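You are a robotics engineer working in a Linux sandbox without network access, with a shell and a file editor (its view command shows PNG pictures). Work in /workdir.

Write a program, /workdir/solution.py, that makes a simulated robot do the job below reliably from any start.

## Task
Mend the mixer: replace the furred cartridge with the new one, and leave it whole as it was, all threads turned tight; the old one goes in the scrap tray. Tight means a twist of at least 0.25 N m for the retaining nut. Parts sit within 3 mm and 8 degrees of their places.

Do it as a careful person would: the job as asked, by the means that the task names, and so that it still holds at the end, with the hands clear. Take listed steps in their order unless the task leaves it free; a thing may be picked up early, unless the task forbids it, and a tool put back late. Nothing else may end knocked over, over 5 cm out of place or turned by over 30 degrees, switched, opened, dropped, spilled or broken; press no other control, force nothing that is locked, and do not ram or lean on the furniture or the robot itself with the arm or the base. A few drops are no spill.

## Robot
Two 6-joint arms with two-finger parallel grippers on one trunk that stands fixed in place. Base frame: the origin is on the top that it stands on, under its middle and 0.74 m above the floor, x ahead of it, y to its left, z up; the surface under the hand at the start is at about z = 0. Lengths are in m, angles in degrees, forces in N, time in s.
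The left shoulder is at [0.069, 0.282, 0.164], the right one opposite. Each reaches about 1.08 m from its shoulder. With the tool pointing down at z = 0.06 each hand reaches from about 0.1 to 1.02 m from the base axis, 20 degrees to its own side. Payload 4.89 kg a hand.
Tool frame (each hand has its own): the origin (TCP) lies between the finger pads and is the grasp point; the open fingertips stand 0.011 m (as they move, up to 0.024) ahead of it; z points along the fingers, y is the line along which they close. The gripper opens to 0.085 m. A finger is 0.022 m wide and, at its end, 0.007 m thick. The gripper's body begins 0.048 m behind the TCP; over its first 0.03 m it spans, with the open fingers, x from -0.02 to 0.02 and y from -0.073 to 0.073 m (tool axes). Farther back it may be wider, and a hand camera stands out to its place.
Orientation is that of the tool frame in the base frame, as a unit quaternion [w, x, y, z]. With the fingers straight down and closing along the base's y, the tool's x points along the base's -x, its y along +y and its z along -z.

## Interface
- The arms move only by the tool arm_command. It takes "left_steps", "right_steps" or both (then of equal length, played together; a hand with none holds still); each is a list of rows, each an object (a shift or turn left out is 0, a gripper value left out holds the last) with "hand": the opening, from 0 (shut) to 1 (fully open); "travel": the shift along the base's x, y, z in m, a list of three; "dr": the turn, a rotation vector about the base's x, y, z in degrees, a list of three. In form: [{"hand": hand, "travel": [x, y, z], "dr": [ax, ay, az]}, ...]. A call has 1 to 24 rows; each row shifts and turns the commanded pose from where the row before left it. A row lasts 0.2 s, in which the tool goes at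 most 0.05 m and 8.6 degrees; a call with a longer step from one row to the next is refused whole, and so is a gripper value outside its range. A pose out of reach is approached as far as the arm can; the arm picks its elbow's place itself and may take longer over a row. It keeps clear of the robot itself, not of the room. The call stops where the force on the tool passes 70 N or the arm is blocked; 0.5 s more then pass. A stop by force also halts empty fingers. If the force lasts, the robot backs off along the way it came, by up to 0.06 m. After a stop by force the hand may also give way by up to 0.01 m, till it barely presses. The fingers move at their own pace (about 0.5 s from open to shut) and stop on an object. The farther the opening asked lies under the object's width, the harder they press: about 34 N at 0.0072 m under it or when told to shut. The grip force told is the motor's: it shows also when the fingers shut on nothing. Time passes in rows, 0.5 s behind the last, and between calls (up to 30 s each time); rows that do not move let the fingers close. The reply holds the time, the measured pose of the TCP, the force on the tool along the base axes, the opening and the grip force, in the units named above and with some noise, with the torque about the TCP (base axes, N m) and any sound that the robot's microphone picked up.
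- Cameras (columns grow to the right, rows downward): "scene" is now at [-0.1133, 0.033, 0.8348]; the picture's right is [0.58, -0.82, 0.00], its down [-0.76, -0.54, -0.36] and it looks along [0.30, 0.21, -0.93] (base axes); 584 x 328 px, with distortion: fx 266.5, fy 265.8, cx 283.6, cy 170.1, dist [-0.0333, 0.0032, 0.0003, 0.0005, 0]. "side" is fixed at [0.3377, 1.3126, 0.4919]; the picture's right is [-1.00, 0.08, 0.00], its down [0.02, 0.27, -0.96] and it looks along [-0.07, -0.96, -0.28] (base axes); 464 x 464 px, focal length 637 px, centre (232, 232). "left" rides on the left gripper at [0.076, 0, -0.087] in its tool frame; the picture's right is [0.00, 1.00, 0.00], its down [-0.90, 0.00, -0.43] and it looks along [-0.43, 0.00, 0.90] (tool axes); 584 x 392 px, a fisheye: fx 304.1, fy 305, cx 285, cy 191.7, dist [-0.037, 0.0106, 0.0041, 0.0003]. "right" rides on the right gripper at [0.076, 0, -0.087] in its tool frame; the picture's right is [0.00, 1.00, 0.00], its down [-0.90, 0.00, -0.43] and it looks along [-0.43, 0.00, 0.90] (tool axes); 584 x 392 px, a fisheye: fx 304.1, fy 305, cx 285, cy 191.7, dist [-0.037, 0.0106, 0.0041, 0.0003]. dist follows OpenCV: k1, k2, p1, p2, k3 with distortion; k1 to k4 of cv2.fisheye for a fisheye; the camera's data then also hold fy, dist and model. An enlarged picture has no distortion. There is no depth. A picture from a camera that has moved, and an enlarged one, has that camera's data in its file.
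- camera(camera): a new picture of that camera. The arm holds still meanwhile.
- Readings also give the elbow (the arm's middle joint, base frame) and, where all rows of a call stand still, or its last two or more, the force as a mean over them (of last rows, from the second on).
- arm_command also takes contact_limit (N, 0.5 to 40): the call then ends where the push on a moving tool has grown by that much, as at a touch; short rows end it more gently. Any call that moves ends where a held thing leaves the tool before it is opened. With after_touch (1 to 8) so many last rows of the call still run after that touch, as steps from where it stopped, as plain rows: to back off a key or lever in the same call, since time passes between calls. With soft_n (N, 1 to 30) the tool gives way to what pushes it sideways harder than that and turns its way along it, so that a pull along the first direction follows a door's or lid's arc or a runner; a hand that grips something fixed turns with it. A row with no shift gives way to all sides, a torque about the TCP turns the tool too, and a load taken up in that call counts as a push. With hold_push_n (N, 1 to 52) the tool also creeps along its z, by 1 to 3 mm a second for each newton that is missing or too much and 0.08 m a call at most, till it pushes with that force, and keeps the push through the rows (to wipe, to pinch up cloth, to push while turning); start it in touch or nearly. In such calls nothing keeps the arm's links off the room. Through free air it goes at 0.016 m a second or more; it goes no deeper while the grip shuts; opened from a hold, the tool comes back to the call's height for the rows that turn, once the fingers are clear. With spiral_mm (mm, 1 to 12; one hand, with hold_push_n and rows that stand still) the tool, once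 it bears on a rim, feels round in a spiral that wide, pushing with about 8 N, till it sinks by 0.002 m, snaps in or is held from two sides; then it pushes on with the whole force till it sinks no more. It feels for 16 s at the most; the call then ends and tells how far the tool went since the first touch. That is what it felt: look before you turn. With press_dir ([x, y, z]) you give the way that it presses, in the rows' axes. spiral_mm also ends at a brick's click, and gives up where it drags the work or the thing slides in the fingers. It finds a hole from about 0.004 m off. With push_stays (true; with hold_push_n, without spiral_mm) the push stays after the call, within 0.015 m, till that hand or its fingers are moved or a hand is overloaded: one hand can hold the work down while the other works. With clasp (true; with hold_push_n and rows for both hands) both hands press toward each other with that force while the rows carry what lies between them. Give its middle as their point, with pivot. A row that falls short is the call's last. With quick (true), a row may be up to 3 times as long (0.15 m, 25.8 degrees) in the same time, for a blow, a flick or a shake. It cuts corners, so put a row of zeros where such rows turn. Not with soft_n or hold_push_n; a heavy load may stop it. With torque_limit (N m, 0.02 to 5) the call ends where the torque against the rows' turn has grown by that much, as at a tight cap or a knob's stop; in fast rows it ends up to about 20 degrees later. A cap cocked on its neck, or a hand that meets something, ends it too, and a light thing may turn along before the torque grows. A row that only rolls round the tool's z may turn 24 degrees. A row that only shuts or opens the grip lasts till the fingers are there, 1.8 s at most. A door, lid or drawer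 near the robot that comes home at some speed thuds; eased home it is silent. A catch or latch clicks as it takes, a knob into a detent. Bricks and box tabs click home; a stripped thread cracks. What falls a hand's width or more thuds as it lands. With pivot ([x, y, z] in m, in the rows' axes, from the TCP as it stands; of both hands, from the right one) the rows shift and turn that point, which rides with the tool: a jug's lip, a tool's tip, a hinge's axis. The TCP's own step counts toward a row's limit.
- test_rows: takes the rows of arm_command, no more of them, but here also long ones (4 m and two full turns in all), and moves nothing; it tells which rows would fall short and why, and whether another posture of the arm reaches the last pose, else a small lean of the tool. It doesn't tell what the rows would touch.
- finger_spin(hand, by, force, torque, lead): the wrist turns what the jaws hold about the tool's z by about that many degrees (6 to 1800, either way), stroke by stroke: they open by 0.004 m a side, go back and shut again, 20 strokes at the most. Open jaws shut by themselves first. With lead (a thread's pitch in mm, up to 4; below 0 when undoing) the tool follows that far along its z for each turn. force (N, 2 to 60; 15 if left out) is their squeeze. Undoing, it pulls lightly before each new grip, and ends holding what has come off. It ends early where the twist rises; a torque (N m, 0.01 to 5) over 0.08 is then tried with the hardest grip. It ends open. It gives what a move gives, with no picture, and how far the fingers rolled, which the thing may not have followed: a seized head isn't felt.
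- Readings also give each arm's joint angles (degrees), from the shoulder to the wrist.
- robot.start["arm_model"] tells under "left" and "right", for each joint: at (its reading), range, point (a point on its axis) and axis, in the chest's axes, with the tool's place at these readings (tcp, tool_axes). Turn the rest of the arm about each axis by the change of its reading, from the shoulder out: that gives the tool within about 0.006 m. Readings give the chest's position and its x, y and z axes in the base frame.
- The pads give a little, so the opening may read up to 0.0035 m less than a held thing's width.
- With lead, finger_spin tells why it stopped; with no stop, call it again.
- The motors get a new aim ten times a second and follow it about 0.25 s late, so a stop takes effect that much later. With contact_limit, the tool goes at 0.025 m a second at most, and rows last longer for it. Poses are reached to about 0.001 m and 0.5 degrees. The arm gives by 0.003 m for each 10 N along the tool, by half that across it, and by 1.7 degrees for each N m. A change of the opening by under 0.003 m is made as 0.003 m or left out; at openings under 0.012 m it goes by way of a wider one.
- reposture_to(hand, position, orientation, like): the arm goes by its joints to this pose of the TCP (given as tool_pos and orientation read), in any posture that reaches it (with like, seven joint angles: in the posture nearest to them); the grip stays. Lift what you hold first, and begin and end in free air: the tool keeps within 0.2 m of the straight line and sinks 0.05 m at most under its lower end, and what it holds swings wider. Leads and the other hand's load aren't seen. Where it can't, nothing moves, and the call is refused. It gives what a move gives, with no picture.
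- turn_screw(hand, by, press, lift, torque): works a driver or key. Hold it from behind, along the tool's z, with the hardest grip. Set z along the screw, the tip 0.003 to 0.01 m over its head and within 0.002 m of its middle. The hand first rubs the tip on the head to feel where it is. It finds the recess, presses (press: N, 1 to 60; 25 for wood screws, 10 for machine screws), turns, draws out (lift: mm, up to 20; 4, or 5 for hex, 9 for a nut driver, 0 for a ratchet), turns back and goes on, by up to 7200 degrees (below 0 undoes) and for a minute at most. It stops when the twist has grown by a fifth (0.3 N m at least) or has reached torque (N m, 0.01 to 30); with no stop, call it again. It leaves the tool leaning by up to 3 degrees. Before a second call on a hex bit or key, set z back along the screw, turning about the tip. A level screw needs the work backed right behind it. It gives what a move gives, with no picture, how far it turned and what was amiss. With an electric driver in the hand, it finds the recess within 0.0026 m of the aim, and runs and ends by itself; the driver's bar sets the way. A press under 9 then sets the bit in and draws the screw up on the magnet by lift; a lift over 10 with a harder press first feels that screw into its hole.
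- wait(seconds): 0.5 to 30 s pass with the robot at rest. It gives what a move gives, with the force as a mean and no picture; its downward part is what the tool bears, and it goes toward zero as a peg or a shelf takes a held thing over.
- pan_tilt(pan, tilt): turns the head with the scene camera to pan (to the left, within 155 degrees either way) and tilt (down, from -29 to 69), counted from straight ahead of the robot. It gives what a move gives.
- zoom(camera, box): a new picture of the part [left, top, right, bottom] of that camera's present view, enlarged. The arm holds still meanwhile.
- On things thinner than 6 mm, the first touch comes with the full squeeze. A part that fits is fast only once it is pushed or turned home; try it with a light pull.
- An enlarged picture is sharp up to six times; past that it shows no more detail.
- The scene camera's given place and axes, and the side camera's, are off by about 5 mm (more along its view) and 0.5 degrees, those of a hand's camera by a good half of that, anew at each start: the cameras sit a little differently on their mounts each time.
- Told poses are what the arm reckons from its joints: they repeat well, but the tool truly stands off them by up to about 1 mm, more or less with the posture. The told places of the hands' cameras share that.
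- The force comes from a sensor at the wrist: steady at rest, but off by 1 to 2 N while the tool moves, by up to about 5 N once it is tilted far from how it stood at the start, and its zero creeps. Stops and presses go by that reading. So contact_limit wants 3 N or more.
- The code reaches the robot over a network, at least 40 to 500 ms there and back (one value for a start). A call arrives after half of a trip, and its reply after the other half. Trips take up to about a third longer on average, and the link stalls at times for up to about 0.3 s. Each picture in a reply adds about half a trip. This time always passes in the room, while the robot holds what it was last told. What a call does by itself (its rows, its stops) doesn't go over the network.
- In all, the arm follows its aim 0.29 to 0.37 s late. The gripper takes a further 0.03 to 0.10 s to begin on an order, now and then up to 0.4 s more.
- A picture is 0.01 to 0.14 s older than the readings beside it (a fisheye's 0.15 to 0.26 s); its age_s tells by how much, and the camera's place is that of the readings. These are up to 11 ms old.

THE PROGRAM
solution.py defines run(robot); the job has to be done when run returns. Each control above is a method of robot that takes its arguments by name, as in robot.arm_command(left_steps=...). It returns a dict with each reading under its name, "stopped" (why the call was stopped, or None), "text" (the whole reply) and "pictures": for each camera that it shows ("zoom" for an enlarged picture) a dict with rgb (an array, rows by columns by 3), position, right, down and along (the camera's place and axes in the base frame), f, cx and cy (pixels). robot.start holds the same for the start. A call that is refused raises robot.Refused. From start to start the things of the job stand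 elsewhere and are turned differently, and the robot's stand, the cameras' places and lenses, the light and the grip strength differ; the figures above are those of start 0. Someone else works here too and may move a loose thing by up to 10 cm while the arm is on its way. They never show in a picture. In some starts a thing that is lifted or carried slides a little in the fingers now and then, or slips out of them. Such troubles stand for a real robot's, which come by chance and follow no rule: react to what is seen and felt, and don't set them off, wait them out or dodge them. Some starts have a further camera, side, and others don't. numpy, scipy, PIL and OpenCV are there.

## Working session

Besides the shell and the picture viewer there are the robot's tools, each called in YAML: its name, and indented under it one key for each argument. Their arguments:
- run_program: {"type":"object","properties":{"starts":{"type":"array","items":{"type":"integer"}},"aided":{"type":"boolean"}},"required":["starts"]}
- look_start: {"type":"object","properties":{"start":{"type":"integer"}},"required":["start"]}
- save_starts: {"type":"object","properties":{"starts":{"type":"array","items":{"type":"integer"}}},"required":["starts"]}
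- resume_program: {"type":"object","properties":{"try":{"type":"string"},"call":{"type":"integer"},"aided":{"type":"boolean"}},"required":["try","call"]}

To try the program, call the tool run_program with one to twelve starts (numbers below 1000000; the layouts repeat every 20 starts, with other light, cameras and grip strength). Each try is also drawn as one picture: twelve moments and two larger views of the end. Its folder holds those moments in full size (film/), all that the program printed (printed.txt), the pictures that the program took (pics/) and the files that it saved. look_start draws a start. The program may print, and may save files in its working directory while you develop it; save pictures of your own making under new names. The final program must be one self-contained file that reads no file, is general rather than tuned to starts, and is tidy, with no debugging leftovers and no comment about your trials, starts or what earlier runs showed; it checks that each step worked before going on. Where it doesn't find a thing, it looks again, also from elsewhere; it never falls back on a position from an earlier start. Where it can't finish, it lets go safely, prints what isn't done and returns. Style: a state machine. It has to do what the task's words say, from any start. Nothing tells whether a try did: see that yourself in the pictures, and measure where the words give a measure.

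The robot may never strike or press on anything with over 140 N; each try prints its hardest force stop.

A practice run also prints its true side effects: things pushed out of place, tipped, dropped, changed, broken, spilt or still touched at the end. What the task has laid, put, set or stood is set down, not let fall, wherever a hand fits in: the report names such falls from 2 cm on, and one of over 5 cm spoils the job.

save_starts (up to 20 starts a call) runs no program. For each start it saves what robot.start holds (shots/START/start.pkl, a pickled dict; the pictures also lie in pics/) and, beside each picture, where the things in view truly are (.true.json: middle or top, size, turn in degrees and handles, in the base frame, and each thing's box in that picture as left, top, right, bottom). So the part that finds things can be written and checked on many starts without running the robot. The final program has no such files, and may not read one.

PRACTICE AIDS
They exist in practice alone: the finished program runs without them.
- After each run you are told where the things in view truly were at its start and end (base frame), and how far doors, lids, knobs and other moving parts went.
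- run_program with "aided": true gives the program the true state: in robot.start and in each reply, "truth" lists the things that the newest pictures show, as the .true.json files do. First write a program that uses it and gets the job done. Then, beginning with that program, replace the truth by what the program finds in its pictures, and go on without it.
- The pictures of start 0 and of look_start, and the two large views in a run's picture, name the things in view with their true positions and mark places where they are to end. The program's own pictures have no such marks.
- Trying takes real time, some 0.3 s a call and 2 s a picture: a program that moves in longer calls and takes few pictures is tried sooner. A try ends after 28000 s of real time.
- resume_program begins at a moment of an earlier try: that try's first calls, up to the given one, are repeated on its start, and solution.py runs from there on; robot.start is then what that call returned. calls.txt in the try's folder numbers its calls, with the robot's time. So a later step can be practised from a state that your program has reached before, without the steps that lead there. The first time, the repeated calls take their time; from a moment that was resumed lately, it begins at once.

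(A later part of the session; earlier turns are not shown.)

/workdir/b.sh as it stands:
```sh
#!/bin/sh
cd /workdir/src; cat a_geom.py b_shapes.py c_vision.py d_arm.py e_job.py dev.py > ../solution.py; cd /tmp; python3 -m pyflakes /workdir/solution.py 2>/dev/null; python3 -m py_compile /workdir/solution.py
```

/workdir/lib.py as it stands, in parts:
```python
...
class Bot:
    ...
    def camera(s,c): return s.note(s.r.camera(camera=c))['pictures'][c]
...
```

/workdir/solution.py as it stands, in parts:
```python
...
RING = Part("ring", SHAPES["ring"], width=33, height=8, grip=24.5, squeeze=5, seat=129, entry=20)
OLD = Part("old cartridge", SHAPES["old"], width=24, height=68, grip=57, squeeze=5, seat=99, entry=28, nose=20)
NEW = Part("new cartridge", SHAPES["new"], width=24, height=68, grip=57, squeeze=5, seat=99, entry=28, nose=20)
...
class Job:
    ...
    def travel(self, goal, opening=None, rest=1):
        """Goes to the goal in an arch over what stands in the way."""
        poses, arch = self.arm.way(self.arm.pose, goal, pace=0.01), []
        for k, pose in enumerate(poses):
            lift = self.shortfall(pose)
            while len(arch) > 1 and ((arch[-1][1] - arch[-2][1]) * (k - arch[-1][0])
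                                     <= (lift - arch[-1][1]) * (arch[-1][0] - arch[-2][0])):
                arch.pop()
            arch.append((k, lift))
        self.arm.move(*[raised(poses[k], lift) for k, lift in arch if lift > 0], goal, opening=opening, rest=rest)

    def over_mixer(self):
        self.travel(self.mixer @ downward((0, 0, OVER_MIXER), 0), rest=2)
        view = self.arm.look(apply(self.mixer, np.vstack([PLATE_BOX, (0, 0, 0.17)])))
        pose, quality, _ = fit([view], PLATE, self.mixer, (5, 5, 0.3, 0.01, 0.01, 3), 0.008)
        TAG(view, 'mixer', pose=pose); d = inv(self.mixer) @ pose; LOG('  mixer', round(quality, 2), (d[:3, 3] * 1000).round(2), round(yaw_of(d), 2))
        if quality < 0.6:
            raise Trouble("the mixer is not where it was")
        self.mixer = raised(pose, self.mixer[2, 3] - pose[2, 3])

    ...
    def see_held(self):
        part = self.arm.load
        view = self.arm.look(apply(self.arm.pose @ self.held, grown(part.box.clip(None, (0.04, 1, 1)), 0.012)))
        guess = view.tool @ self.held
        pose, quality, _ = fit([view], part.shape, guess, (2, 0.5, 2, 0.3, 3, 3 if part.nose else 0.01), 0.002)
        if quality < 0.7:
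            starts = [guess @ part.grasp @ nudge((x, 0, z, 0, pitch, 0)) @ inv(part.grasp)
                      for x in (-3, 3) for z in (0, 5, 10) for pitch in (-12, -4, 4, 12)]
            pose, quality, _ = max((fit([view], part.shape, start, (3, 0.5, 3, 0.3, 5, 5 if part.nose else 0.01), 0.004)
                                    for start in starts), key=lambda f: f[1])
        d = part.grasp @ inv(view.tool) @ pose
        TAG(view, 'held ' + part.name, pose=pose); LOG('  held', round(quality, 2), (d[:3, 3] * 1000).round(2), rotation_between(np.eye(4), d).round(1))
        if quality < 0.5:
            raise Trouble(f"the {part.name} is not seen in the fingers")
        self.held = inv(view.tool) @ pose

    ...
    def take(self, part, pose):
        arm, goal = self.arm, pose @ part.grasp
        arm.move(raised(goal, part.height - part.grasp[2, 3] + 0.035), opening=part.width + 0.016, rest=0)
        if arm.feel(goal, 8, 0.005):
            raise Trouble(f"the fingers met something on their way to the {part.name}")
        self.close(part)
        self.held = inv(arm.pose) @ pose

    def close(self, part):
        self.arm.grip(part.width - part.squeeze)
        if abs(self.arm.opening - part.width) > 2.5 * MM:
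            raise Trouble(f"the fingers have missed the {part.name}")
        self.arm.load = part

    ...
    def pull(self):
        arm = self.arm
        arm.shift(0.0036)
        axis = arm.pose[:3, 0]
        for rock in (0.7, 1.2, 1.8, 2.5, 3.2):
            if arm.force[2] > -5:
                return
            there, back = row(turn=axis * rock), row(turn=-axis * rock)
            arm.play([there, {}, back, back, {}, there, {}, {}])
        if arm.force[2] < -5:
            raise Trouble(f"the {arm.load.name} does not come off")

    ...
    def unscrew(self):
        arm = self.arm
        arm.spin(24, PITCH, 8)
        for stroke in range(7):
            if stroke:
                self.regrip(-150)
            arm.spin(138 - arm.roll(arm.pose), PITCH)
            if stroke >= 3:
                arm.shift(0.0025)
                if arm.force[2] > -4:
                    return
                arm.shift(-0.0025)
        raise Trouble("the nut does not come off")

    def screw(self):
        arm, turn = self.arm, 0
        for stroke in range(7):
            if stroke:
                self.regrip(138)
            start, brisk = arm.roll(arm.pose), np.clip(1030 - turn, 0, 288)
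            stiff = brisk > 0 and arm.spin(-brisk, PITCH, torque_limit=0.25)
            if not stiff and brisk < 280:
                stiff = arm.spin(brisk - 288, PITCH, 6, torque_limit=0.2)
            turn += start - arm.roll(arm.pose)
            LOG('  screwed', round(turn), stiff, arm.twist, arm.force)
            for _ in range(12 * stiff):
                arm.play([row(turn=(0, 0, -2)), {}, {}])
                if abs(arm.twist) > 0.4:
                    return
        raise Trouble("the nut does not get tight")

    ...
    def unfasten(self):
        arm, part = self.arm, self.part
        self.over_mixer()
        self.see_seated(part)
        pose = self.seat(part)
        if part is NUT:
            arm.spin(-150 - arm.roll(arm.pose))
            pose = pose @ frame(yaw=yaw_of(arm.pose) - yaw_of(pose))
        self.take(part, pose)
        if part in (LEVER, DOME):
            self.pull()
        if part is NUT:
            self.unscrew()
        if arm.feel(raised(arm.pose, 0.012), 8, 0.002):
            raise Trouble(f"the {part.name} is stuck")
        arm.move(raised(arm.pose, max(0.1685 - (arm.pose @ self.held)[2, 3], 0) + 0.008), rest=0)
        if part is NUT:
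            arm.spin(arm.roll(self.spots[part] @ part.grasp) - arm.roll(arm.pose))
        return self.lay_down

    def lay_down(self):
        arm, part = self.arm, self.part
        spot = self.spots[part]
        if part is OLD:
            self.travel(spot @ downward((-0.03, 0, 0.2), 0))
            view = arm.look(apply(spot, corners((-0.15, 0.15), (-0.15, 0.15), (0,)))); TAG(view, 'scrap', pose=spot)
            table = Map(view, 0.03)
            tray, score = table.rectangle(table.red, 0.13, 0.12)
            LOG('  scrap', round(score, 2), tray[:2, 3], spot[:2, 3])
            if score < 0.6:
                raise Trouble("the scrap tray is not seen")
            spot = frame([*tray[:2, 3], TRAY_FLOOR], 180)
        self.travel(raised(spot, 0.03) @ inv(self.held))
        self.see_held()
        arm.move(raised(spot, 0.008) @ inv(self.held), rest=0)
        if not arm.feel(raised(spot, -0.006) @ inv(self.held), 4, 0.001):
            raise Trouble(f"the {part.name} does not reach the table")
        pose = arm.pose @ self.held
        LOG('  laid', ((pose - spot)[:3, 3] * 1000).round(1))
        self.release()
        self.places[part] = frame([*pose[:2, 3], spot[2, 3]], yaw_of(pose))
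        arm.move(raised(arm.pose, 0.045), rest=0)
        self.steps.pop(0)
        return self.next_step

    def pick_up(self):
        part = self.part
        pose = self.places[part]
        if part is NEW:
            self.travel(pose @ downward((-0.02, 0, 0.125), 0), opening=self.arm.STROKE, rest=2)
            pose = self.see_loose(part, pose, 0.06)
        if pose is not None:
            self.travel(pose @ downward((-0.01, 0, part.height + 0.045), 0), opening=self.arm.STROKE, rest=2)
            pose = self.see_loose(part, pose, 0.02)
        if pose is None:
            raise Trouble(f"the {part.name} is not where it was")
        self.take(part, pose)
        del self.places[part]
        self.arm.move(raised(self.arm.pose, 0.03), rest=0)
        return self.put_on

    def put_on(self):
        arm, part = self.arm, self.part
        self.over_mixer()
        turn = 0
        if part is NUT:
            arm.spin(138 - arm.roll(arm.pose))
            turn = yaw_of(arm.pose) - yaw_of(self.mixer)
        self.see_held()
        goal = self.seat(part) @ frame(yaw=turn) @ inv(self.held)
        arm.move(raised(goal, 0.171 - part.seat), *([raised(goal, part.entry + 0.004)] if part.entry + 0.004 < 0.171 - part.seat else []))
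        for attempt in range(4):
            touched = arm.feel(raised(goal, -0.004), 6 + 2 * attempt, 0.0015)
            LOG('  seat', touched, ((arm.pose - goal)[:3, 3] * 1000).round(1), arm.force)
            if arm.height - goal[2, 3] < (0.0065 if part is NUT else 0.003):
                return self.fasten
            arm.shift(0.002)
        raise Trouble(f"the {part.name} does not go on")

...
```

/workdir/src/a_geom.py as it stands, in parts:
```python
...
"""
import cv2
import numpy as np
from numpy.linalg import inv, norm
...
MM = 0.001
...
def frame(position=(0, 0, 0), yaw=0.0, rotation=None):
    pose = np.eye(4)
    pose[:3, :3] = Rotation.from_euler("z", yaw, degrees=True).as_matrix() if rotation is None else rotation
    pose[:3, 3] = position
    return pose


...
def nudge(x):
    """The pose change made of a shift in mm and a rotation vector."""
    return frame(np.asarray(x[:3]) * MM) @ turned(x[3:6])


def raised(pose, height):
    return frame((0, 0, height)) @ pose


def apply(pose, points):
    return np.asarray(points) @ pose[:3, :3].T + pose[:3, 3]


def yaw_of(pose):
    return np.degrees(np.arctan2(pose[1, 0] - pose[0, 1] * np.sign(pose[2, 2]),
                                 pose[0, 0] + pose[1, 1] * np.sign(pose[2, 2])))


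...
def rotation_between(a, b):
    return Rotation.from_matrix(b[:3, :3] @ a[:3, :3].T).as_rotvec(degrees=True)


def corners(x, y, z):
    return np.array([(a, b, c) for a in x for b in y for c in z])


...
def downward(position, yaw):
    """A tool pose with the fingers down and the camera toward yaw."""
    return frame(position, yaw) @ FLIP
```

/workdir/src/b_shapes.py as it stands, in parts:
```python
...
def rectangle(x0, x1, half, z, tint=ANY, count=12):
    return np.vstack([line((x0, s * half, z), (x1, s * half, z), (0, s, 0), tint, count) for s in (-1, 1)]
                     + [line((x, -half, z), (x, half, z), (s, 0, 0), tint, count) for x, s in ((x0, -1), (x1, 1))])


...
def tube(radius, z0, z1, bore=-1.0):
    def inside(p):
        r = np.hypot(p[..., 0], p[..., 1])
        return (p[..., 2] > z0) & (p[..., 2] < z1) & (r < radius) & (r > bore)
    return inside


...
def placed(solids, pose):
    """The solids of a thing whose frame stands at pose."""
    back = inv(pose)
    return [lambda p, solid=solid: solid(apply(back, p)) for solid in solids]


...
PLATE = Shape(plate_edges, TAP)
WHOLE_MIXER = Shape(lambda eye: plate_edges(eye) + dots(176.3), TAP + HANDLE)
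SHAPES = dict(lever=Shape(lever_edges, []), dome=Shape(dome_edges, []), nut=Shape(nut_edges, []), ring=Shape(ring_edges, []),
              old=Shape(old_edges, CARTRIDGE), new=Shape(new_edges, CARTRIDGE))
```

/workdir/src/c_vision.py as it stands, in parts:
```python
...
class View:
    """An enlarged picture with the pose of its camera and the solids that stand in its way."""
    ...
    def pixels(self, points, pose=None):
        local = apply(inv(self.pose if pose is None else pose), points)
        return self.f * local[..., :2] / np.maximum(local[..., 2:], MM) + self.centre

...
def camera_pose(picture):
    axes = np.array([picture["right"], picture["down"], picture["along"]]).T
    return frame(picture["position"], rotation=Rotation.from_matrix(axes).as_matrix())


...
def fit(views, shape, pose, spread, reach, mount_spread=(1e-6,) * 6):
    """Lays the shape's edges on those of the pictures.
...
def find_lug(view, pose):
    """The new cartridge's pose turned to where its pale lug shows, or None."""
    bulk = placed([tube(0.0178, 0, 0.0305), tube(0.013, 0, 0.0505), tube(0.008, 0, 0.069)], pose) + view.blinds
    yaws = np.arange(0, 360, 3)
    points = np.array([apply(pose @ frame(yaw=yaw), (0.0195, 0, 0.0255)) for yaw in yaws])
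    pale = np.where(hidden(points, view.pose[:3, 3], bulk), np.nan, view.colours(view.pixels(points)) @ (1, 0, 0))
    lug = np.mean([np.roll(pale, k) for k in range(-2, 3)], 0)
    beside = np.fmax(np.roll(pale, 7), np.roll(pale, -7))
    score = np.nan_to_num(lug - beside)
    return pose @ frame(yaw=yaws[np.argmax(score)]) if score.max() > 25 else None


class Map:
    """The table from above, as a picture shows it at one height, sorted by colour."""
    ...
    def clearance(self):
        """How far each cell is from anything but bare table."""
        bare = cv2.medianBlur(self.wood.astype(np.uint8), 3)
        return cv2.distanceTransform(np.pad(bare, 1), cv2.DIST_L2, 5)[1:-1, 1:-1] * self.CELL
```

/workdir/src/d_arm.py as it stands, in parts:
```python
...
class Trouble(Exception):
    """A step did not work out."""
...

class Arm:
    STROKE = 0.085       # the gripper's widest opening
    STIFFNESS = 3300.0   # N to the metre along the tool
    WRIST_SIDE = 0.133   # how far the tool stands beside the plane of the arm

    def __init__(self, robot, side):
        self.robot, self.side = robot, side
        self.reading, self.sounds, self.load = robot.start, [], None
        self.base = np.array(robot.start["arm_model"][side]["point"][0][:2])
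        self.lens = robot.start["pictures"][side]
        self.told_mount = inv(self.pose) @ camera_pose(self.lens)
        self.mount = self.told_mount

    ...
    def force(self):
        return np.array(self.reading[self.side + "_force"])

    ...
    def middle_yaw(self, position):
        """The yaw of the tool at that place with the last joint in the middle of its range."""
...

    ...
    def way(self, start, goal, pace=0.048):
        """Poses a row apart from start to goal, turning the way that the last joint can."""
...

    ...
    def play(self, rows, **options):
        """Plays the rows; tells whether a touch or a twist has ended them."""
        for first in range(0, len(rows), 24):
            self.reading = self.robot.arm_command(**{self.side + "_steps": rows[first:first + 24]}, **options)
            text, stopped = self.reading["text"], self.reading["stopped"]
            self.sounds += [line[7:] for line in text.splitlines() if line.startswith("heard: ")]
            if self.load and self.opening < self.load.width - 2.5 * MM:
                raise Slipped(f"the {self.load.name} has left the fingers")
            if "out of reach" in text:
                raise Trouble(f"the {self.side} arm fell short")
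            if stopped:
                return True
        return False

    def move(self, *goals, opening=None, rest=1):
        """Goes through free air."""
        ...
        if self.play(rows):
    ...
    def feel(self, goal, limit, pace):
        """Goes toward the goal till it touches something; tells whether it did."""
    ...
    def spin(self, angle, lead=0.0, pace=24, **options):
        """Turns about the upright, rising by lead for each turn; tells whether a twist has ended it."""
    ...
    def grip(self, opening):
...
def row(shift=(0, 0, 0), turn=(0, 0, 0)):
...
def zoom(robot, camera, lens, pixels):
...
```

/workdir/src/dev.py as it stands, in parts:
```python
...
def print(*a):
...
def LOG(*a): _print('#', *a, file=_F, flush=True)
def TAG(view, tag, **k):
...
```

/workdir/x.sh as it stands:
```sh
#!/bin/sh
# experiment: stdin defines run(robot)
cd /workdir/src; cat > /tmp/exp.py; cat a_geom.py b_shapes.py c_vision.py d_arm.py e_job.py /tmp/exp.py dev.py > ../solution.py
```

```bash
cd /workdir
cat > src/e_job.py <<'E'
# ----------------------------------------------------------------------------- the parts

class Part:
    """A part of the mixer, given in mm.  Its seat counts from the table, the other heights from its underside."""

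    def __init__(self, name, shape, width, radius, height, grip, squeeze, seat, nose=0.0):
        self.name, self.shape = name, shape
        self.width, self.radius, self.height, self.grip, self.squeeze, self.seat, self.nose = (
            MM * np.array([width, radius, height, grip, squeeze, seat, nose]))
        self.grasp = downward((0, 0, self.grip), 0)
        self.box = corners((-self.radius, self.radius), (-self.radius, self.radius), (0, self.height))
        self.outline = np.vstack([self.box, corners(np.linspace(0, self.nose, 4), (0,), (self.height / 2, self.height))])

    def prism(self, pose):
        return Prism(pose, 0, max(0, self.nose - self.radius), 0, self.radius, pose[2, 3] + self.height)


LEVER = Part("lever", SHAPES["lever"], width=48, radius=24, height=33, grip=25.6, squeeze=10, seat=151, nose=93)
DOME = Part("dome", SHAPES["dome"], width=52, radius=26, height=33, grip=28, squeeze=10, seat=115)
NUT = Part("nut", SHAPES["nut"], width=47, radius=24, height=22, grip=24, squeeze=10, seat=119)
RING = Part("ring", SHAPES["ring"], width=33, radius=17, height=8, grip=24.5, squeeze=5, seat=129)
OLD = Part("old cartridge", SHAPES["old"], width=24, radius=18, height=68, grip=57, squeeze=5, seat=99, nose=20)
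NEW = Part("new cartridge", SHAPES["new"], width=24, radius=18, height=68, grip=57, squeeze=5, seat=99, nose=20)

STEM_TOP = 0.168
OVER_MIXER = 0.235
TRAY_FLOOR, PLATE_TOP = 0.004, 0.0138
PITCH, NUT_TURN = 0.0015, 1090
PLATE_BOX = corners((-0.08, 0.12), (-0.085, 0.085), (PLATE_TOP,))


class Prism(namedtuple("Prism", "pose x0 x1 half rounding top")):
    """Something that stands in the way: a rectangle with a rounded border, from the table up to top."""

    def distance(self, points):
        x, y, _ = apply(inv(self.pose), points).T
        return np.hypot(x - np.clip(x, self.x0, self.x1), np.maximum(np.abs(y) - self.half, 0)) - self.rounding


def hand_points(opening):
    """Points on the lower side of the hand, in the tool's frame."""
    half, across = opening / 2, np.linspace(-1, 1, 3)
    return np.vstack([corners(0.011 * across, (-half - 0.008, -half, half, half + 0.008), (0.023, 0)),
                      corners(0.018 * across, (-half - 0.035, -half - 0.02, half + 0.02, half + 0.035), (-0.012,)),
                      corners(0.035 * across, np.linspace(-0.075, 0.075, 7), (-0.045,)),
                      corners((0.055, 0.08, 0.105), 0.03 * across, (-0.062,))])


def grown(points, margin):
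    return points + margin * np.sign(points - points.mean(0)) * (1, 1, 0)


def level(pose, height):
    return frame([*pose[:2, 3], height], yaw_of(pose))


# ----------------------------------------------------------------------------- the job

class Job:
    def __init__(self, robot):
        self.robot, self.left, self.arm = robot, Arm(robot, "left"), Arm(robot, "right")
        self.steps = ([(part, "off") for part in (LEVER, DOME, NUT, RING, OLD)]
                      + [(part, "on") for part in (NEW, RING, NUT, DOME, LEVER)])
        self.places, self.troubles, self.calibrated = {}, 0, False
        self.mixer = self.scrap = self.spares = self.table = self.held = self.lost_at = None

    @property
    def part(self):
        return self.steps[0][0]

    @property
    def dismantling(self):
        return self.steps[0][1] == "off"

    def seat(self, part):
        return self.mixer @ frame((0, 0, part.seat))

    # ---- ways

    def obstacles(self, but=None):
        things = [Prism(self.mixer, -0.07, 0.11, 0.075, 0, PLATE_TOP), Prism(self.mixer, -0.029, 0.029, 0.029, 0.006, 0.033),
                  Prism(self.mixer, 0, 0.105, 0, 0.018, 0.113), Prism(self.mixer, 0, 0, 0, 0.027, 0.15),
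                  Prism(self.mixer, 0, 0, 0, 0.007, STEM_TOP)]
        if LEVER not in self.places and self.arm.load is not LEVER:
            things.append(LEVER.prism(self.seat(LEVER)))
        for tray, top in ((self.scrap, 0.03), (self.spares, 0.012)):
            things += [Prism(tray @ frame(yaw=yaw), 0.058, 0.065, 0.065, 0, top) for yaw in (0, 90, 180, 270)]
        return things + [part.prism(pose) for part, pose in self.places.items() if part is not but]

    def shortfall(self, points, things, margin, floor):
        """How much higher these points have to be to clear the things."""
        tops = np.max([np.where(thing.distance(points) < margin, thing.top, floor) for thing in things], 0)
        return np.max(np.maximum(tops, floor) - points[:, 2])

    def travel(self, goal, opening=None, rest=1):
        """Goes to the goal in an arch over what stands in the way."""
        arm, things, arch = self.arm, self.obstacles(), []
        points = np.vstack([hand_points(arm.opening), hand_points(opening or arm.opening)]
                           + ([apply(self.held, arm.load.outline)] if arm.load else []))
        poses = arm.way(arm.pose, goal, pace=0.01)
        for k, pose in enumerate(poses):
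            lift = max(0.0, self.shortfall(apply(pose, points), things, 0.022, 0.02) + 0.008)
            while len(arch) > 1 and ((arch[-1][1] - arch[-2][1]) * (k - arch[-1][0])
                                     <= (lift - arch[-1][1]) * (arch[-1][0] - arch[-2][0])):
                arch.pop()
            arch.append((k, lift))
        arm.move(*[raised(poses[k], lift) for k, lift in arch if lift > 0], goal, opening=opening, rest=rest)

    def choose_grasp(self, part, pose):
        """The tool pose for the part that is nearest to the usual one and leaves the hand room."""
        turns = [0, 15, -15, 30, -30, 180, 150, -150] if part is LEVER else range(-180, 180, 15)
        things, points, rated = self.obstacles(but=part), hand_points(part.width + 0.016), []
        for turn in turns:
            goal = pose @ frame(yaw=turn) @ part.grasp
            crowding = sum(max(0.0, self.shortfall(apply(goal, points), things, margin, -1)) > 0 for margin in (0.001, 0.004, 0.008))
            rated.append((crowding + abs(turn) / 400 + (abs(self.arm.roll(goal)) > 160), goal))
        return min(rated, key=lambda r: r[0])[1]

    def choose_spot(self, part):
        """A bare place on the table beyond the mixer, with room for the hand."""
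        xy, room = self.table.xy, self.table.clearance()
        points = np.dstack([xy, np.zeros(room.shape)]).reshape(-1, 3)
        for thing in self.obstacles():
            room = np.minimum(room, thing.distance(points).reshape(room.shape) + (0.01 if thing.top < 0.05 else -0.02))
        if part is LEVER:
            room = np.minimum(room, np.roll(room, 18, 0) + 0.025)
        cost = norm(xy - self.mixer[:2, 3], axis=-1) - 6 * np.minimum(room, 0.07) + 2 * np.maximum(-0.1 - xy[..., 1], 0)
        free = (room > 0.05) & (xy[..., 0] > self.mixer[0, 3] + 0.1) & (norm(xy - self.arm.base, axis=-1) < 0.8)
        if not free.any():
            raise Trouble(f"there is no room for the {part.name}")
        return frame([*xy[free][np.argmin(cost[free])], 0], 180)

    # ---- looks

    def look(self, points):
        load = self.arm.load
        blinds = placed([tube(load.radius + 0.002, -0.002, load.height)], self.arm.pose @ self.held) if load else []
        return self.arm.look(points, blinds)

    def see_mixer(self, turn=0.0):
        """Goes over the mixer and takes its pose anew."""
        for reach in (0.018, 0.006):
            self.travel(self.mixer @ downward((0, 0, OVER_MIXER), turn), rest=2)
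            view = self.look(apply(self.mixer, np.vstack([PLATE_BOX, (0, 0, STEM_TOP)])))
            pose, quality, _ = max((fit([view], PLATE, self.mixer, (8, 8, 0.3, 0.01, 0.01, 4), r) for r in (0.005, reach)), key=lambda f: f[1])
            TAG(view, 'mixer', pose=pose); d = inv(self.mixer) @ pose; LOG('  mixer', round(quality, 2), (d[:3, 3] * 1000).round(2), round(yaw_of(d), 2))
            if quality < 0.6:
                raise Moved("the mixer is not where it was")
            shift = norm((pose - self.mixer)[:2, 3])
            self.mixer = raised(pose, self.mixer[2, 3] - pose[2, 3])
            if shift < 0.004:
                return

    def see_held(self):
        """Takes the pose of the part in the fingers anew."""
        part = self.arm.load
        view = self.arm.look(apply(self.arm.pose @ self.held, grown(part.box, 0.012)))
        guess = view.tool @ self.held
        pose, quality, _ = fit([view], part.shape, guess, (2, 2, 2, 2, 2, 3 if part.nose else 0.01), 0.002)
        if quality < 0.7:
            starts = [view.tool @ nudge((x, 0, z, 0, pitch, 0)) @ self.held
                      for x in (-3, 3) for z in (0, 5, 10) for pitch in (-12, -4, 4, 12)]
            pose, quality, _ = max((fit([view], part.shape, start, (3, 3, 3, 4, 4, 5 if part.nose else 0.01), 0.004)
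                                    for start in starts), key=lambda f: f[1])
        d = inv(guess) @ pose
        TAG(view, 'held ' + part.name, pose=pose, guess=guess); LOG('  held', round(quality, 2), (d[:3, 3] * 1000).round(2), rotation_between(np.eye(4), d).round(1))
        if quality < 0.5:
            raise Trouble(f"the {part.name} is not seen in the fingers")
        self.held = inv(view.tool) @ pose

    def see_loose(self, part, around, half, heights):
        """The pose of the part, if it stands near that pose on one of these heights."""
        view = self.arm.look(apply(around, grown(part.outline, half + 0.01)))
        turns = range(0, 360, 10) if part is LEVER else (0, 30, 60) if part.nose else (0,)
        found = search(view, part.shape, [level(around, z) @ frame(yaw=turn) for turn in turns for z in heights], half)
        spread = (2, 2, 0.01, 0.01, 0.01, 6 if part.nose else 0.01)
        pose, quality, _ = max((fit([view], part.shape, f[1], spread, 0.002) for f in found[:4]), key=lambda f: f[1])
        if part is NEW and quality > 0.5:
            lugged = find_lug(view, pose)
            pose, quality, _ = (pose, 0, 0) if lugged is None else fit([view], part.shape, lugged, spread, 0.0015)
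        TAG(view, 'loose ' + part.name, pose=pose, around=around); LOG('  loose', round(found[0][0], 2), round(quality, 2), (pose[:3, 3] * 1000).round(1), round(yaw_of(pose), 1))
        return pose if quality > 0.6 else None

    def see_seated(self, part):
        stack = [] if part in (OLD, NEW, LEVER) else placed(NEW.shape.solids, self.seat(NEW))
        view = self.arm.look(apply(self.seat(part), grown(part.box, 0.012)), stack)
        pose, quality, _ = fit([view], part.shape, self.seat(part), (0.3, 0.3, 3, 0.5, 0.5, 3 if part.nose else 0.01), 0.003)
        d = inv(self.seat(part)) @ pose
        TAG(view, 'seated ' + part.name, pose=pose, seat=self.seat(part)); LOG('  seated', round(quality, 2), (d[:3, 3] * 1000).round(2), rotation_between(np.eye(4), d).round(1))

    def see_scrap(self):
        self.travel(level(self.scrap, 0) @ frame(yaw=180 - yaw_of(self.scrap)) @ downward((-0.03, 0, 0.2), 0))
        view = self.look(apply(self.scrap, corners((-0.15, 0.15), (-0.15, 0.15), (0,)))); TAG(view, 'scrap')
        table = Map(view, 0.03)
        tray, score = table.rectangle(table.red, 0.13, 0.12)
        LOG('  scrap', round(score, 2), tray[:2, 3], self.scrap[:2, 3])
        if score < 0.7:
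            raise Moved("the scrap tray is not where it was")
        self.scrap = tray

    # ---- grips

    def take(self, part, pose, goal):
        arm = self.arm
        arm.move(goal @ frame((0, 0, part.grip - part.height - 0.035)), opening=part.width + 0.016, rest=0)
        if arm.feel(goal, 8, 0.005):
            raise Trouble(f"the fingers met something on their way to the {part.name}")
        self.held = inv(arm.pose) @ pose
        self.close(part)

    def close(self, part):
        self.arm.grip(part.width - part.squeeze)
        if abs(self.arm.opening - part.width) > 2.5 * MM:
            raise Trouble(f"the fingers have missed the {part.name}")
        self.arm.load = part

    def release(self):
        self.arm.load = None
        self.arm.grip(self.arm.opening + 0.016)

    def pull(self):
        """Draws a push fit off, harder each time, and rocks it a little."""
        arm = self.arm
        there, back = (row(turn=arm.pose[:3, 0] * rock) for rock in (0.8, -0.8))
        for lift in (0.003, 0.0015, 0.001, 0.001, 0.001, 0.001, 0.001):
            arm.shift(lift)
            LOG('  pull', arm.force[2], arm.height, arm.sounds)
            if arm.force[2] < -20:
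                arm.play([there, {}, back, back, {}, there, {}, {}])
                LOG('  rock', arm.force[2], arm.height, arm.sounds)
            if arm.force[2] > -4:
                return
        arm.shift(arm.force[2] / arm.STIFFNESS)
        raise Trouble(f"the {arm.load.name} does not come off")

    def regrip_nut(self, roll, rise):
        """Takes the nut anew, square on its axis, with the last joint at roll."""
        arm = self.arm
        self.release()
        arm.spin(roll - arm.roll(arm.pose))
        pose = self.seat(NUT) @ frame((0, 0, rise), yaw_of(arm.pose) - yaw_of(self.mixer))
        arm.move(pose @ NUT.grasp)
        self.held = inv(NUT.grasp)
        self.close(NUT)

    def unscrew(self):
        arm = self.arm
        arm.spin(24, PITCH, 8)
        for stroke in range(1, 8):
            arm.spin(138 - arm.roll(arm.pose), PITCH)
            if stroke > 3 or self.troubles:
                arm.shift(0.0025)
                if arm.force[2] > -4:
                    return
                arm.shift(-0.0025)
            self.regrip_nut(-150, PITCH * min(288 * stroke, NUT_TURN) / 360)
        raise Trouble("the nut does not come off")

    def screw(self):
        arm, turn = self.arm, 0
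        for _ in range(7):
            self.regrip_nut(138, PITCH * max(NUT_TURN - turn, 0) / 360)
            start, brisk = arm.roll(arm.pose), np.clip(NUT_TURN - 60 - turn, 0, 288)
            stiff = brisk > 0 and arm.spin(-brisk, PITCH, torque_limit=0.25)
            if not stiff and brisk < 280:
                stiff = arm.spin(brisk - 288, PITCH, 6, torque_limit=0.2)
            turn += start - arm.roll(arm.pose)
            LOG('  screwed', round(turn), stiff, arm.twist, arm.force)
            for _ in range(12 * stiff):
                arm.play([row(turn=(0, 0, -2)), {}, {}])
                if abs(arm.twist) > 0.4:
                    return
        raise Trouble("the nut does not get tight")

    def press_home(self):
        arm = self.arm
        arm.sounds.clear()
        for _ in range(10):
            arm.shift(-0.002)
            if arm.sounds or arm.force[2] > 48:
                break
        LOG('  pressed', arm.sounds, arm.force, round((arm.pose @ self.held)[2, 3] * 1000, 1))
        arm.shift(max(0, arm.force[2] - 3) / arm.STIFFNESS)

    # ---- states: each returns the next

    def park(self):
        left = self.left
        x, y = left.pose[:2, 3] - left.base
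        places = [np.r_[left.base + 0.5 * frame(yaw=yaw)[:2, 0], 0.45] for yaw in np.linspace(np.degrees(np.arctan2(y, x)), 140, 6)[1:]]
        left.move(*[downward(place, left.middle_yaw(place)) for place in places], rest=0)
        return self.survey

    def survey(self):
        arm = self.arm
        arm.move(raised(arm.pose, max(0.0, OVER_MIXER - arm.height)), downward((0.45, 0, 0.42), 180), rest=0)
        self.robot.pan_tilt(pan=0, tilt=62)
        lens = self.robot.camera(camera="scene")["pictures"]["scene"]
        picture = zoom(self.robot, "scene", lens, View(lens, camera_pose(lens)).pixels(corners((0.05, 0.75), (-0.44, 0.58), (0,))))
        view = View(picture, camera_pose(picture)); TAG(view, 'survey')
        table = self.table = Map(view, 0.012)
        plate, score = table.rectangle(0.5 * table.blue + 0.5 * (table.seen & ~table.wood), 0.18, 0.15)
        fits = [fit([view], PLATE, plate @ frame(yaw=yaw) @ frame((-0.02, 0, 0)), (10, 10, 1, 0.1, 0.1, 5), 0.008) for yaw in (0, 180)]
        self.mixer = level(max(fits, key=lambda f: f[1])[0], 0)
        self.scrap, red = table.rectangle(table.red, 0.13, 0.12)
        self.spares, green = table.rectangle(table.green, 0.13, 0.12)
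        LOG('survey', np.array([score, fits[0][1], fits[1][1], red, green]).round(2), self.mixer[:2, 3], round(yaw_of(self.mixer)))
        if self.calibrated:
            return self.resume
        self.places[NEW] = frame([*self.spares[:2, 3], TRAY_FLOOR], 180)
        return self.calibrate

    def calibrate(self):
        arm, views = self.arm, []
        top = self.mixer @ downward((0, 0, 0.25), 0)
        arm.move(raised(top, 0.05), top, rest=2)
        roll = arm.roll(top)
        for turn in (0, 72, -144) if abs(roll) < 95 else -np.sign(roll) * np.array([0, 72, 72]):
            if turn:
                arm.spin(turn)
                arm.play([{}])
            views.append(arm.look(apply(self.mixer, np.vstack([PLATE_BOX, corners((-0.03, 0.03), (-0.03, 0.03), (0.18,))])))); TAG(views[-1], 'cal')
        mixer, quality, change = fit(views, WHOLE_MIXER, self.mixer, (15, 15, 0.1, 0.15, 0.15, 3), 0.018, (3, 3, 5, 0.4, 0.4, 0.4))
        LOG('cal', round(quality, 2), (change[:3, 3] * 1000).round(1), rotation_between(np.eye(4), change).round(2), mixer[:3, 3], round(yaw_of(mixer), 1))
        if quality < 0.7:
            raise Moved("the mixer is not where it was")
        self.mixer, arm.mount, self.calibrated = mixer, arm.mount @ change, True
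        arm.spin(roll - arm.roll(arm.pose))
        return self.resume

    def resume(self):
        """Goes on with the present step from where its part is."""
        if not self.steps:
            return None
        LOG('==', self.part.name, self.steps[0][1], self.arm.reading['time'])
        if self.arm.load:
            return self.lay_down if self.dismantling else self.put_on
        if self.lost_at is not None:
            return self.search
        if self.part in self.places:
            return self.pick_up
        return self.unfasten if self.dismantling else self.fasten

    def step_done(self):
        self.steps.pop(0)
        self.troubles = 0
        return self.resume

    def unfasten(self):
        arm, part = self.arm, self.part
        self.see_mixer()
        self.see_seated(part)
        pose = self.seat(part)
        if part is NUT:
            arm.spin(-150 - arm.roll(arm.pose))
            pose = pose @ frame(yaw=yaw_of(arm.pose) - yaw_of(pose))
        arm.sounds.clear()
        self.take(part, pose, pose @ part.grasp)
        try:
            if part in (LEVER, DOME):
                self.pull()
            if part is NUT:
                self.unscrew()
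            if arm.feel(raised(arm.pose, 0.012), 8, 0.002):
                raise Trouble(f"the {part.name} is stuck")
        except Slipped:
            raise
        except Trouble:
            self.release()
            raise
        arm.move(raised(arm.pose, max(STEM_TOP + 0.008 - (arm.pose @ self.held)[2, 3], 0)), rest=0)
        if part is NUT:
            arm.spin(30 - arm.roll(arm.pose))
        return self.lay_down

    def lay_down(self):
        arm, part = self.arm, self.part
        if part is OLD:
            self.see_scrap()
        spot = frame([*self.scrap[:2, 3], TRAY_FLOOR], 180) if part is OLD else self.choose_spot(part)
        if part not in (LEVER, NEW):
            spot = spot @ frame(yaw=yaw_of(arm.pose @ self.held) - yaw_of(arm.pose))
        self.travel(raised(spot, 0.035) @ inv(self.held))
        self.see_held()
        arm.move(raised(spot, 0.008) @ inv(self.held), rest=0)
        if not arm.feel(raised(spot, -0.006) @ inv(self.held), 4, 0.001):
            raise Trouble(f"the {part.name} does not reach the table")
        pose = arm.pose @ self.held
        LOG('  laid', (spot[:3, 3]).round(3), ((pose - spot)[:3, 3] * 1000).round(1))
        self.release()
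        self.places[part] = level(pose, spot[2, 3])
        arm.move(raised(arm.pose, 0.045), rest=0)
        return self.step_done if self.dismantling else self.resume

    def pick_up(self):
        arm, part = self.arm, self.part
        pose = self.places[part]
        for rise, half in [(0.057, 0.06)] * (part is NEW) + [(0.045, 0.02)]:
            self.travel(raised(self.choose_grasp(part, pose), part.height - part.grip + rise), opening=arm.STROKE, rest=2)
            pose = self.see_loose(part, pose, half, [pose[2, 3]])
            if pose is None:
                self.lost_at = self.places.pop(part)
                raise Trouble(f"the {part.name} is not where it was")
            self.places[part] = pose
        self.take(part, pose, self.choose_grasp(part, pose))
        del self.places[part]
        arm.move(raised(arm.pose, 0.03), rest=0)
        return self.lay_down if self.dismantling else self.put_on

    def put_on(self):
        arm, part = self.arm, self.part
        turn = yaw_of(arm.pose) - yaw_of(arm.pose @ self.held)
        if not part.nose:
            self.held, turn = self.held @ frame(yaw=turn), 0
        self.see_mixer(turn)
        self.see_held()
        goal = self.seat(part) @ inv(self.held)
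        arm.move(raised(goal, (0.131 if part is NEW else STEM_TOP + 0.004) - part.seat))
        for attempt in range(4):
            touched = arm.feel(raised(goal, -0.004), 6 + 2 * attempt, 0.0025)
            LOG('  seat', touched, ((arm.pose - goal)[:3, 3] * 1000).round(1), arm.force)
            if arm.height - goal[2, 3] < (0.0065 if part is NUT else 0.003):
                return self.fasten
            arm.shift(0.002)
        raise Trouble(f"the {part.name} does not go on")

    def fasten(self):
        arm, part = self.arm, self.part
        if part in (DOME, LEVER):
            self.press_home()
        if part is NUT:
            self.screw()
        self.release()
        arm.move(raised(arm.pose, OVER_MIXER - arm.height), rest=0)
        if part is NUT:
            arm.spin(arm.roll(self.mixer @ part.grasp) - arm.roll(arm.pose))
        self.see_mixer()
        self.see_seated(part)
        return self.step_done

    def search(self):
        arm, part = self.arm, self.part
        self.travel(downward([*self.lost_at[:2, 3], 0.2], 180), opening=arm.STROKE, rest=2)
        pose = self.see_loose(part, frame([*self.lost_at[:2, 3], 0], 180), 0.12, (0, TRAY_FLOOR, PLATE_TOP))
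        if pose is None:
            raise RuntimeError('lost')
        self.places[part], self.lost_at = pose, None
        return self.pick_up

    def run(self):
        state = self.park
        while state:
            try:
                state = state()
            except Trouble as trouble:
                LOG('!!', repr(trouble)); print(trouble)
                self.troubles += 1
                if self.troubles > 2:
                    raise
                if isinstance(trouble, Slipped):
                    self.lost_at, self.arm.load = self.arm.pose, None
                state = self.survey if isinstance(trouble, Moved) else self.resume
        LOG('done', self.arm.reading['time'])


def run(robot):
    Job(robot).run()
E
python3 - <<'E'
s=open('/workdir/src/a_geom.py').read()
s=s.replace('import cv2\n','from collections import namedtuple\n\nimport cv2\n');open('/workdir/src/a_geom.py','w').write(s)
s=open('/workdir/src/d_arm.py').read()
s=s.replace('''class Arm:''','''class Moved(Trouble):
    """The mixer or a tray is not where it was."""


class Arm:''')
s=s.replace('''            if self.load and self.opening < self.load.width - 2.5 * MM:''','''            if self.load and (self.opening < self.load.width - 3 * MM or "left the tool" in (stopped or "")):''')
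open('/workdir/src/d_arm.py','w').write(s)
E
./b.sh
```

```text
(no output)
```

run_program:
  starts: [0,7,1,2]
  aided: true

```text
start 0: the program ran to its end; ended at 409 s after 256 calls; force stops 0; side effects: mx lever is still touched; picture: runs/024_start0/film.png
truly, at the start (base frame, m): guest room mixer middle [0.234, 0.125, 0.064], turned -148.0 degrees; new cartridge middle [0.27, 0.379, 0.038], turned -87.0 degrees; dome cover middle [0.246, 0.104, 0.131], turned -148.0 degrees; tap lever middle [0.229, 0.133, 0.167], turned -148.0 degrees; scrap top [0.308, -0.1, 0.004], turned -106.0 degrees; mixer leaflet middle [0.474, 0.396, 0.133], turned -90.0 degrees; plant bay light switch middle [0.46, -0.455, 0.344], turned to 18.0 degrees (shut 0.0, open 18.0); scrap tray middle [0.308, -0.1, 0.015], turned -106.0 degrees
truly, at the end (base frame, m): guest room mixer middle [0.234, 0.124, 0.064], turned -149.0 degrees; new cartridge middle [0.246, 0.104, 0.133], turned -149.0 degrees; dome cover middle [0.246, 0.103, 0.131], turned -149.0 degrees; tap lever middle [0.231, 0.13, 0.184], turned -149.0 degrees; furred cartridge middle [0.306, -0.1, 0.038], turned -88.0 degrees; scrap top [0.308, -0.1, 0.004], turned -106.0 degrees; scrap tray middle [0.308, -0.1, 0.015], turned -106.0 degrees; spares tray middle [0.271, 0.379, 0.006], turned -87.0 degrees; mixer leaflet middle [0.474, 0.396, 0.133], turned -90.0 degrees
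truly, parts that move: plant bay light switch turns from 0 (shut) to 18 (open) degrees: 18 at the start, 18 to 18 on the way, 18 at the end
the lever does not go on
the lever does not go on
the lever does not go on
<run_path>.Trouble: the lever does not go on

start 7: the program ran to its end; ended at 305 s after 197 calls; force stops 0; side effects: none; picture: runs/024_start7/film.png
truly, at the start (base frame, m): guest room mixer middle [0.223, 0.057, 0.064], turned -95.0 degrees; new cartridge middle [0.281, 0.402, 0.038], turned -75.0 degrees; dome cover middle [0.247, 0.055, 0.131], turned -95.0 degrees; tap lever middle [0.214, 0.058, 0.167], turned -95.0 degrees; scrap top [0.309, -0.146, 0.004], turned -56.0 degrees; plant bay light switch middle [0.46, -0.455, 0.344], turned to 18.0 degrees (shut 0.0, open 18.0); mixer leaflet middle [0.557, 0.447, 0.133], turned -94.0 degrees; scrap tray middle [0.309, -0.146, 0.015], turned -56.0 degrees; spares tray middle [0.282, 0.402, 0.006], turned -75.0 degrees
truly, at the end (base frame, m): guest room mixer middle [0.224, 0.056, 0.064], turned -96.0 degrees; new cartridge middle [0.247, 0.054, 0.133], turned -96.0 degrees; thrust ring middle [0.248, 0.055, 0.133], turned -96.0 degrees; retaining nut middle [0.247, 0.054, 0.13], turned 133.0 degrees; dome cover middle [0.387, 0.042, 0.016], turned -87.0 degrees; tap lever middle [0.314, 0.187, 0.016], turned -89.0 degrees; furred cartridge middle [0.31, -0.149, 0.038], turned -90.0 degrees; scrap top [0.309, -0.146, 0.004], turned -56.0 degrees; scrap tray middle [0.309, -0.146, 0.015], turned -56.0 degrees; tape carton middle [0.26, -0.36, 0.021], turned -79.0 degrees; fire extinguisher middle [0.599, -0.291, -0.03], turned 180.0 degrees
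truly, parts that move: plant bay light switch turns from 0 (shut) to 18 (open) degrees: 18 at the start, 18 to 18 on the way, 18 at the end
the dome is not where it was
RuntimeError: lost

start 1: the program ran to its end; ended at 206 s after 120 calls; force stops 0; side effects: mx worn is still touched; picture: runs/024_start1/film.png
truly, at the start (base frame, m): guest room mixer middle [0.233, 0.008, 0.064], turned -94.0 degrees; new cartridge middle [0.205, 0.232, 0.038], turned -98.0 degrees; dome cover middle [0.257, 0.007, 0.131], turned -94.0 degrees; tap lever middle [0.223, 0.009, 0.167], turned -94.0 degrees; scrap top [0.25, -0.311, 0.004], turned -85.0 degrees; plant bay light switch middle [0.41, -0.555, 0.344], turned to 18.0 degrees (shut 0.0, open 18.0); mixer leaflet middle [0.497, 0.277, 0.133], turned -90.0 degrees; scrap tray middle [0.25, -0.311, 0.015], turned -85.0 degrees
truly, at the end (base frame, m): guest room mixer middle [0.233, 0.007, 0.064], turned -94.0 degrees; new cartridge middle [0.205, 0.232, 0.038], turned -98.0 degrees; thrust ring middle [0.36, -0.143, 0.004], turned -90.0 degrees; retaining nut middle [0.513, -0.008, 0.011], turned 152.0 degrees; dome cover middle [0.424, 0.012, 0.016], turned -90.0 degrees; tap lever middle [0.412, -0.06, 0.016], turned -90.0 degrees; furred cartridge middle [0.25, -0.312, 0.081], turned -90.0 degrees; scrap top [0.25, -0.311, 0.004], turned -85.0 degrees; scrap tray middle [0.25, -0.311, 0.015], turned -85.0 degrees; tape carton middle [0.21, -0.46, 0.021], turned -79.0 degrees; shampoo miniature middle [-0.05, -0.36, 0.009], turned -91.0 degrees; fire extinguisher middle [0.549, -0.391, -0.03], turned 180.0 degrees; plant bay light switch middle [0.41, -0.555, 0.344], turned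 to 18.0 degrees (shut 0.0, open 18.0)
truly, parts that move: plant bay light switch turns from 0 (shut) to 18 (open) degrees: 18 at the start, 18 to 18 on the way, 18 at the end
the right arm fell short
the right arm fell short
the right arm fell short
<run_path>.Trouble: the right arm fell short

start 2: the program ran to its end; ended at 361 s after 255 calls; force stops 0; side effects: mx lever is still touched; picture: runs/024_start2/film.png
truly, at the start (base frame, m): guest room mixer middle [0.23, 0.138, 0.064], turned -102.0 degrees; new cartridge middle [0.26, 0.36, 0.038], turned -55.0 degrees; dome cover middle [0.253, 0.133, 0.131], turned -102.0 degrees; tap lever middle [0.22, 0.141, 0.167], turned -102.0 degrees; scrap top [0.321, -0.116, 0.004], turned -107.0 degrees; mixer leaflet middle [0.585, 0.418, 0.133], turned -92.0 degrees; scrap tray middle [0.321, -0.116, 0.015], turned -107.0 degrees; plant bay light switch middle [0.46, -0.455, 0.344], turned to 18.0 degrees (shut 0.0, open 18.0)
truly, at the end (base frame, m): guest room mixer middle [0.229, 0.138, 0.064], turned -104.0 degrees; new cartridge middle [0.251, 0.133, 0.133], turned -104.0 degrees; dome cover middle [0.253, 0.132, 0.131], turned -105.0 degrees; tap lever middle [0.222, 0.141, 0.184], turned -105.0 degrees; furred cartridge middle [0.32, -0.116, 0.038], turned -90.0 degrees; scrap top [0.321, -0.116, 0.004], turned -107.0 degrees; spares tray middle [0.26, 0.361, 0.006], turned -55.0 degrees; scrap tray middle [0.321, -0.116, 0.015], turned -107.0 degrees; mixer leaflet middle [0.585, 0.418, 0.133], turned -92.0 degrees
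truly, parts that move: plant bay light switch turns from 0 (shut) to 18 (open) degrees: 18 at the start, 18 to 18 on the way, 18 at the end
the lever does not go on
the lever does not go on
the lever does not go on
<run_path>.Trouble: the lever does not go on
```

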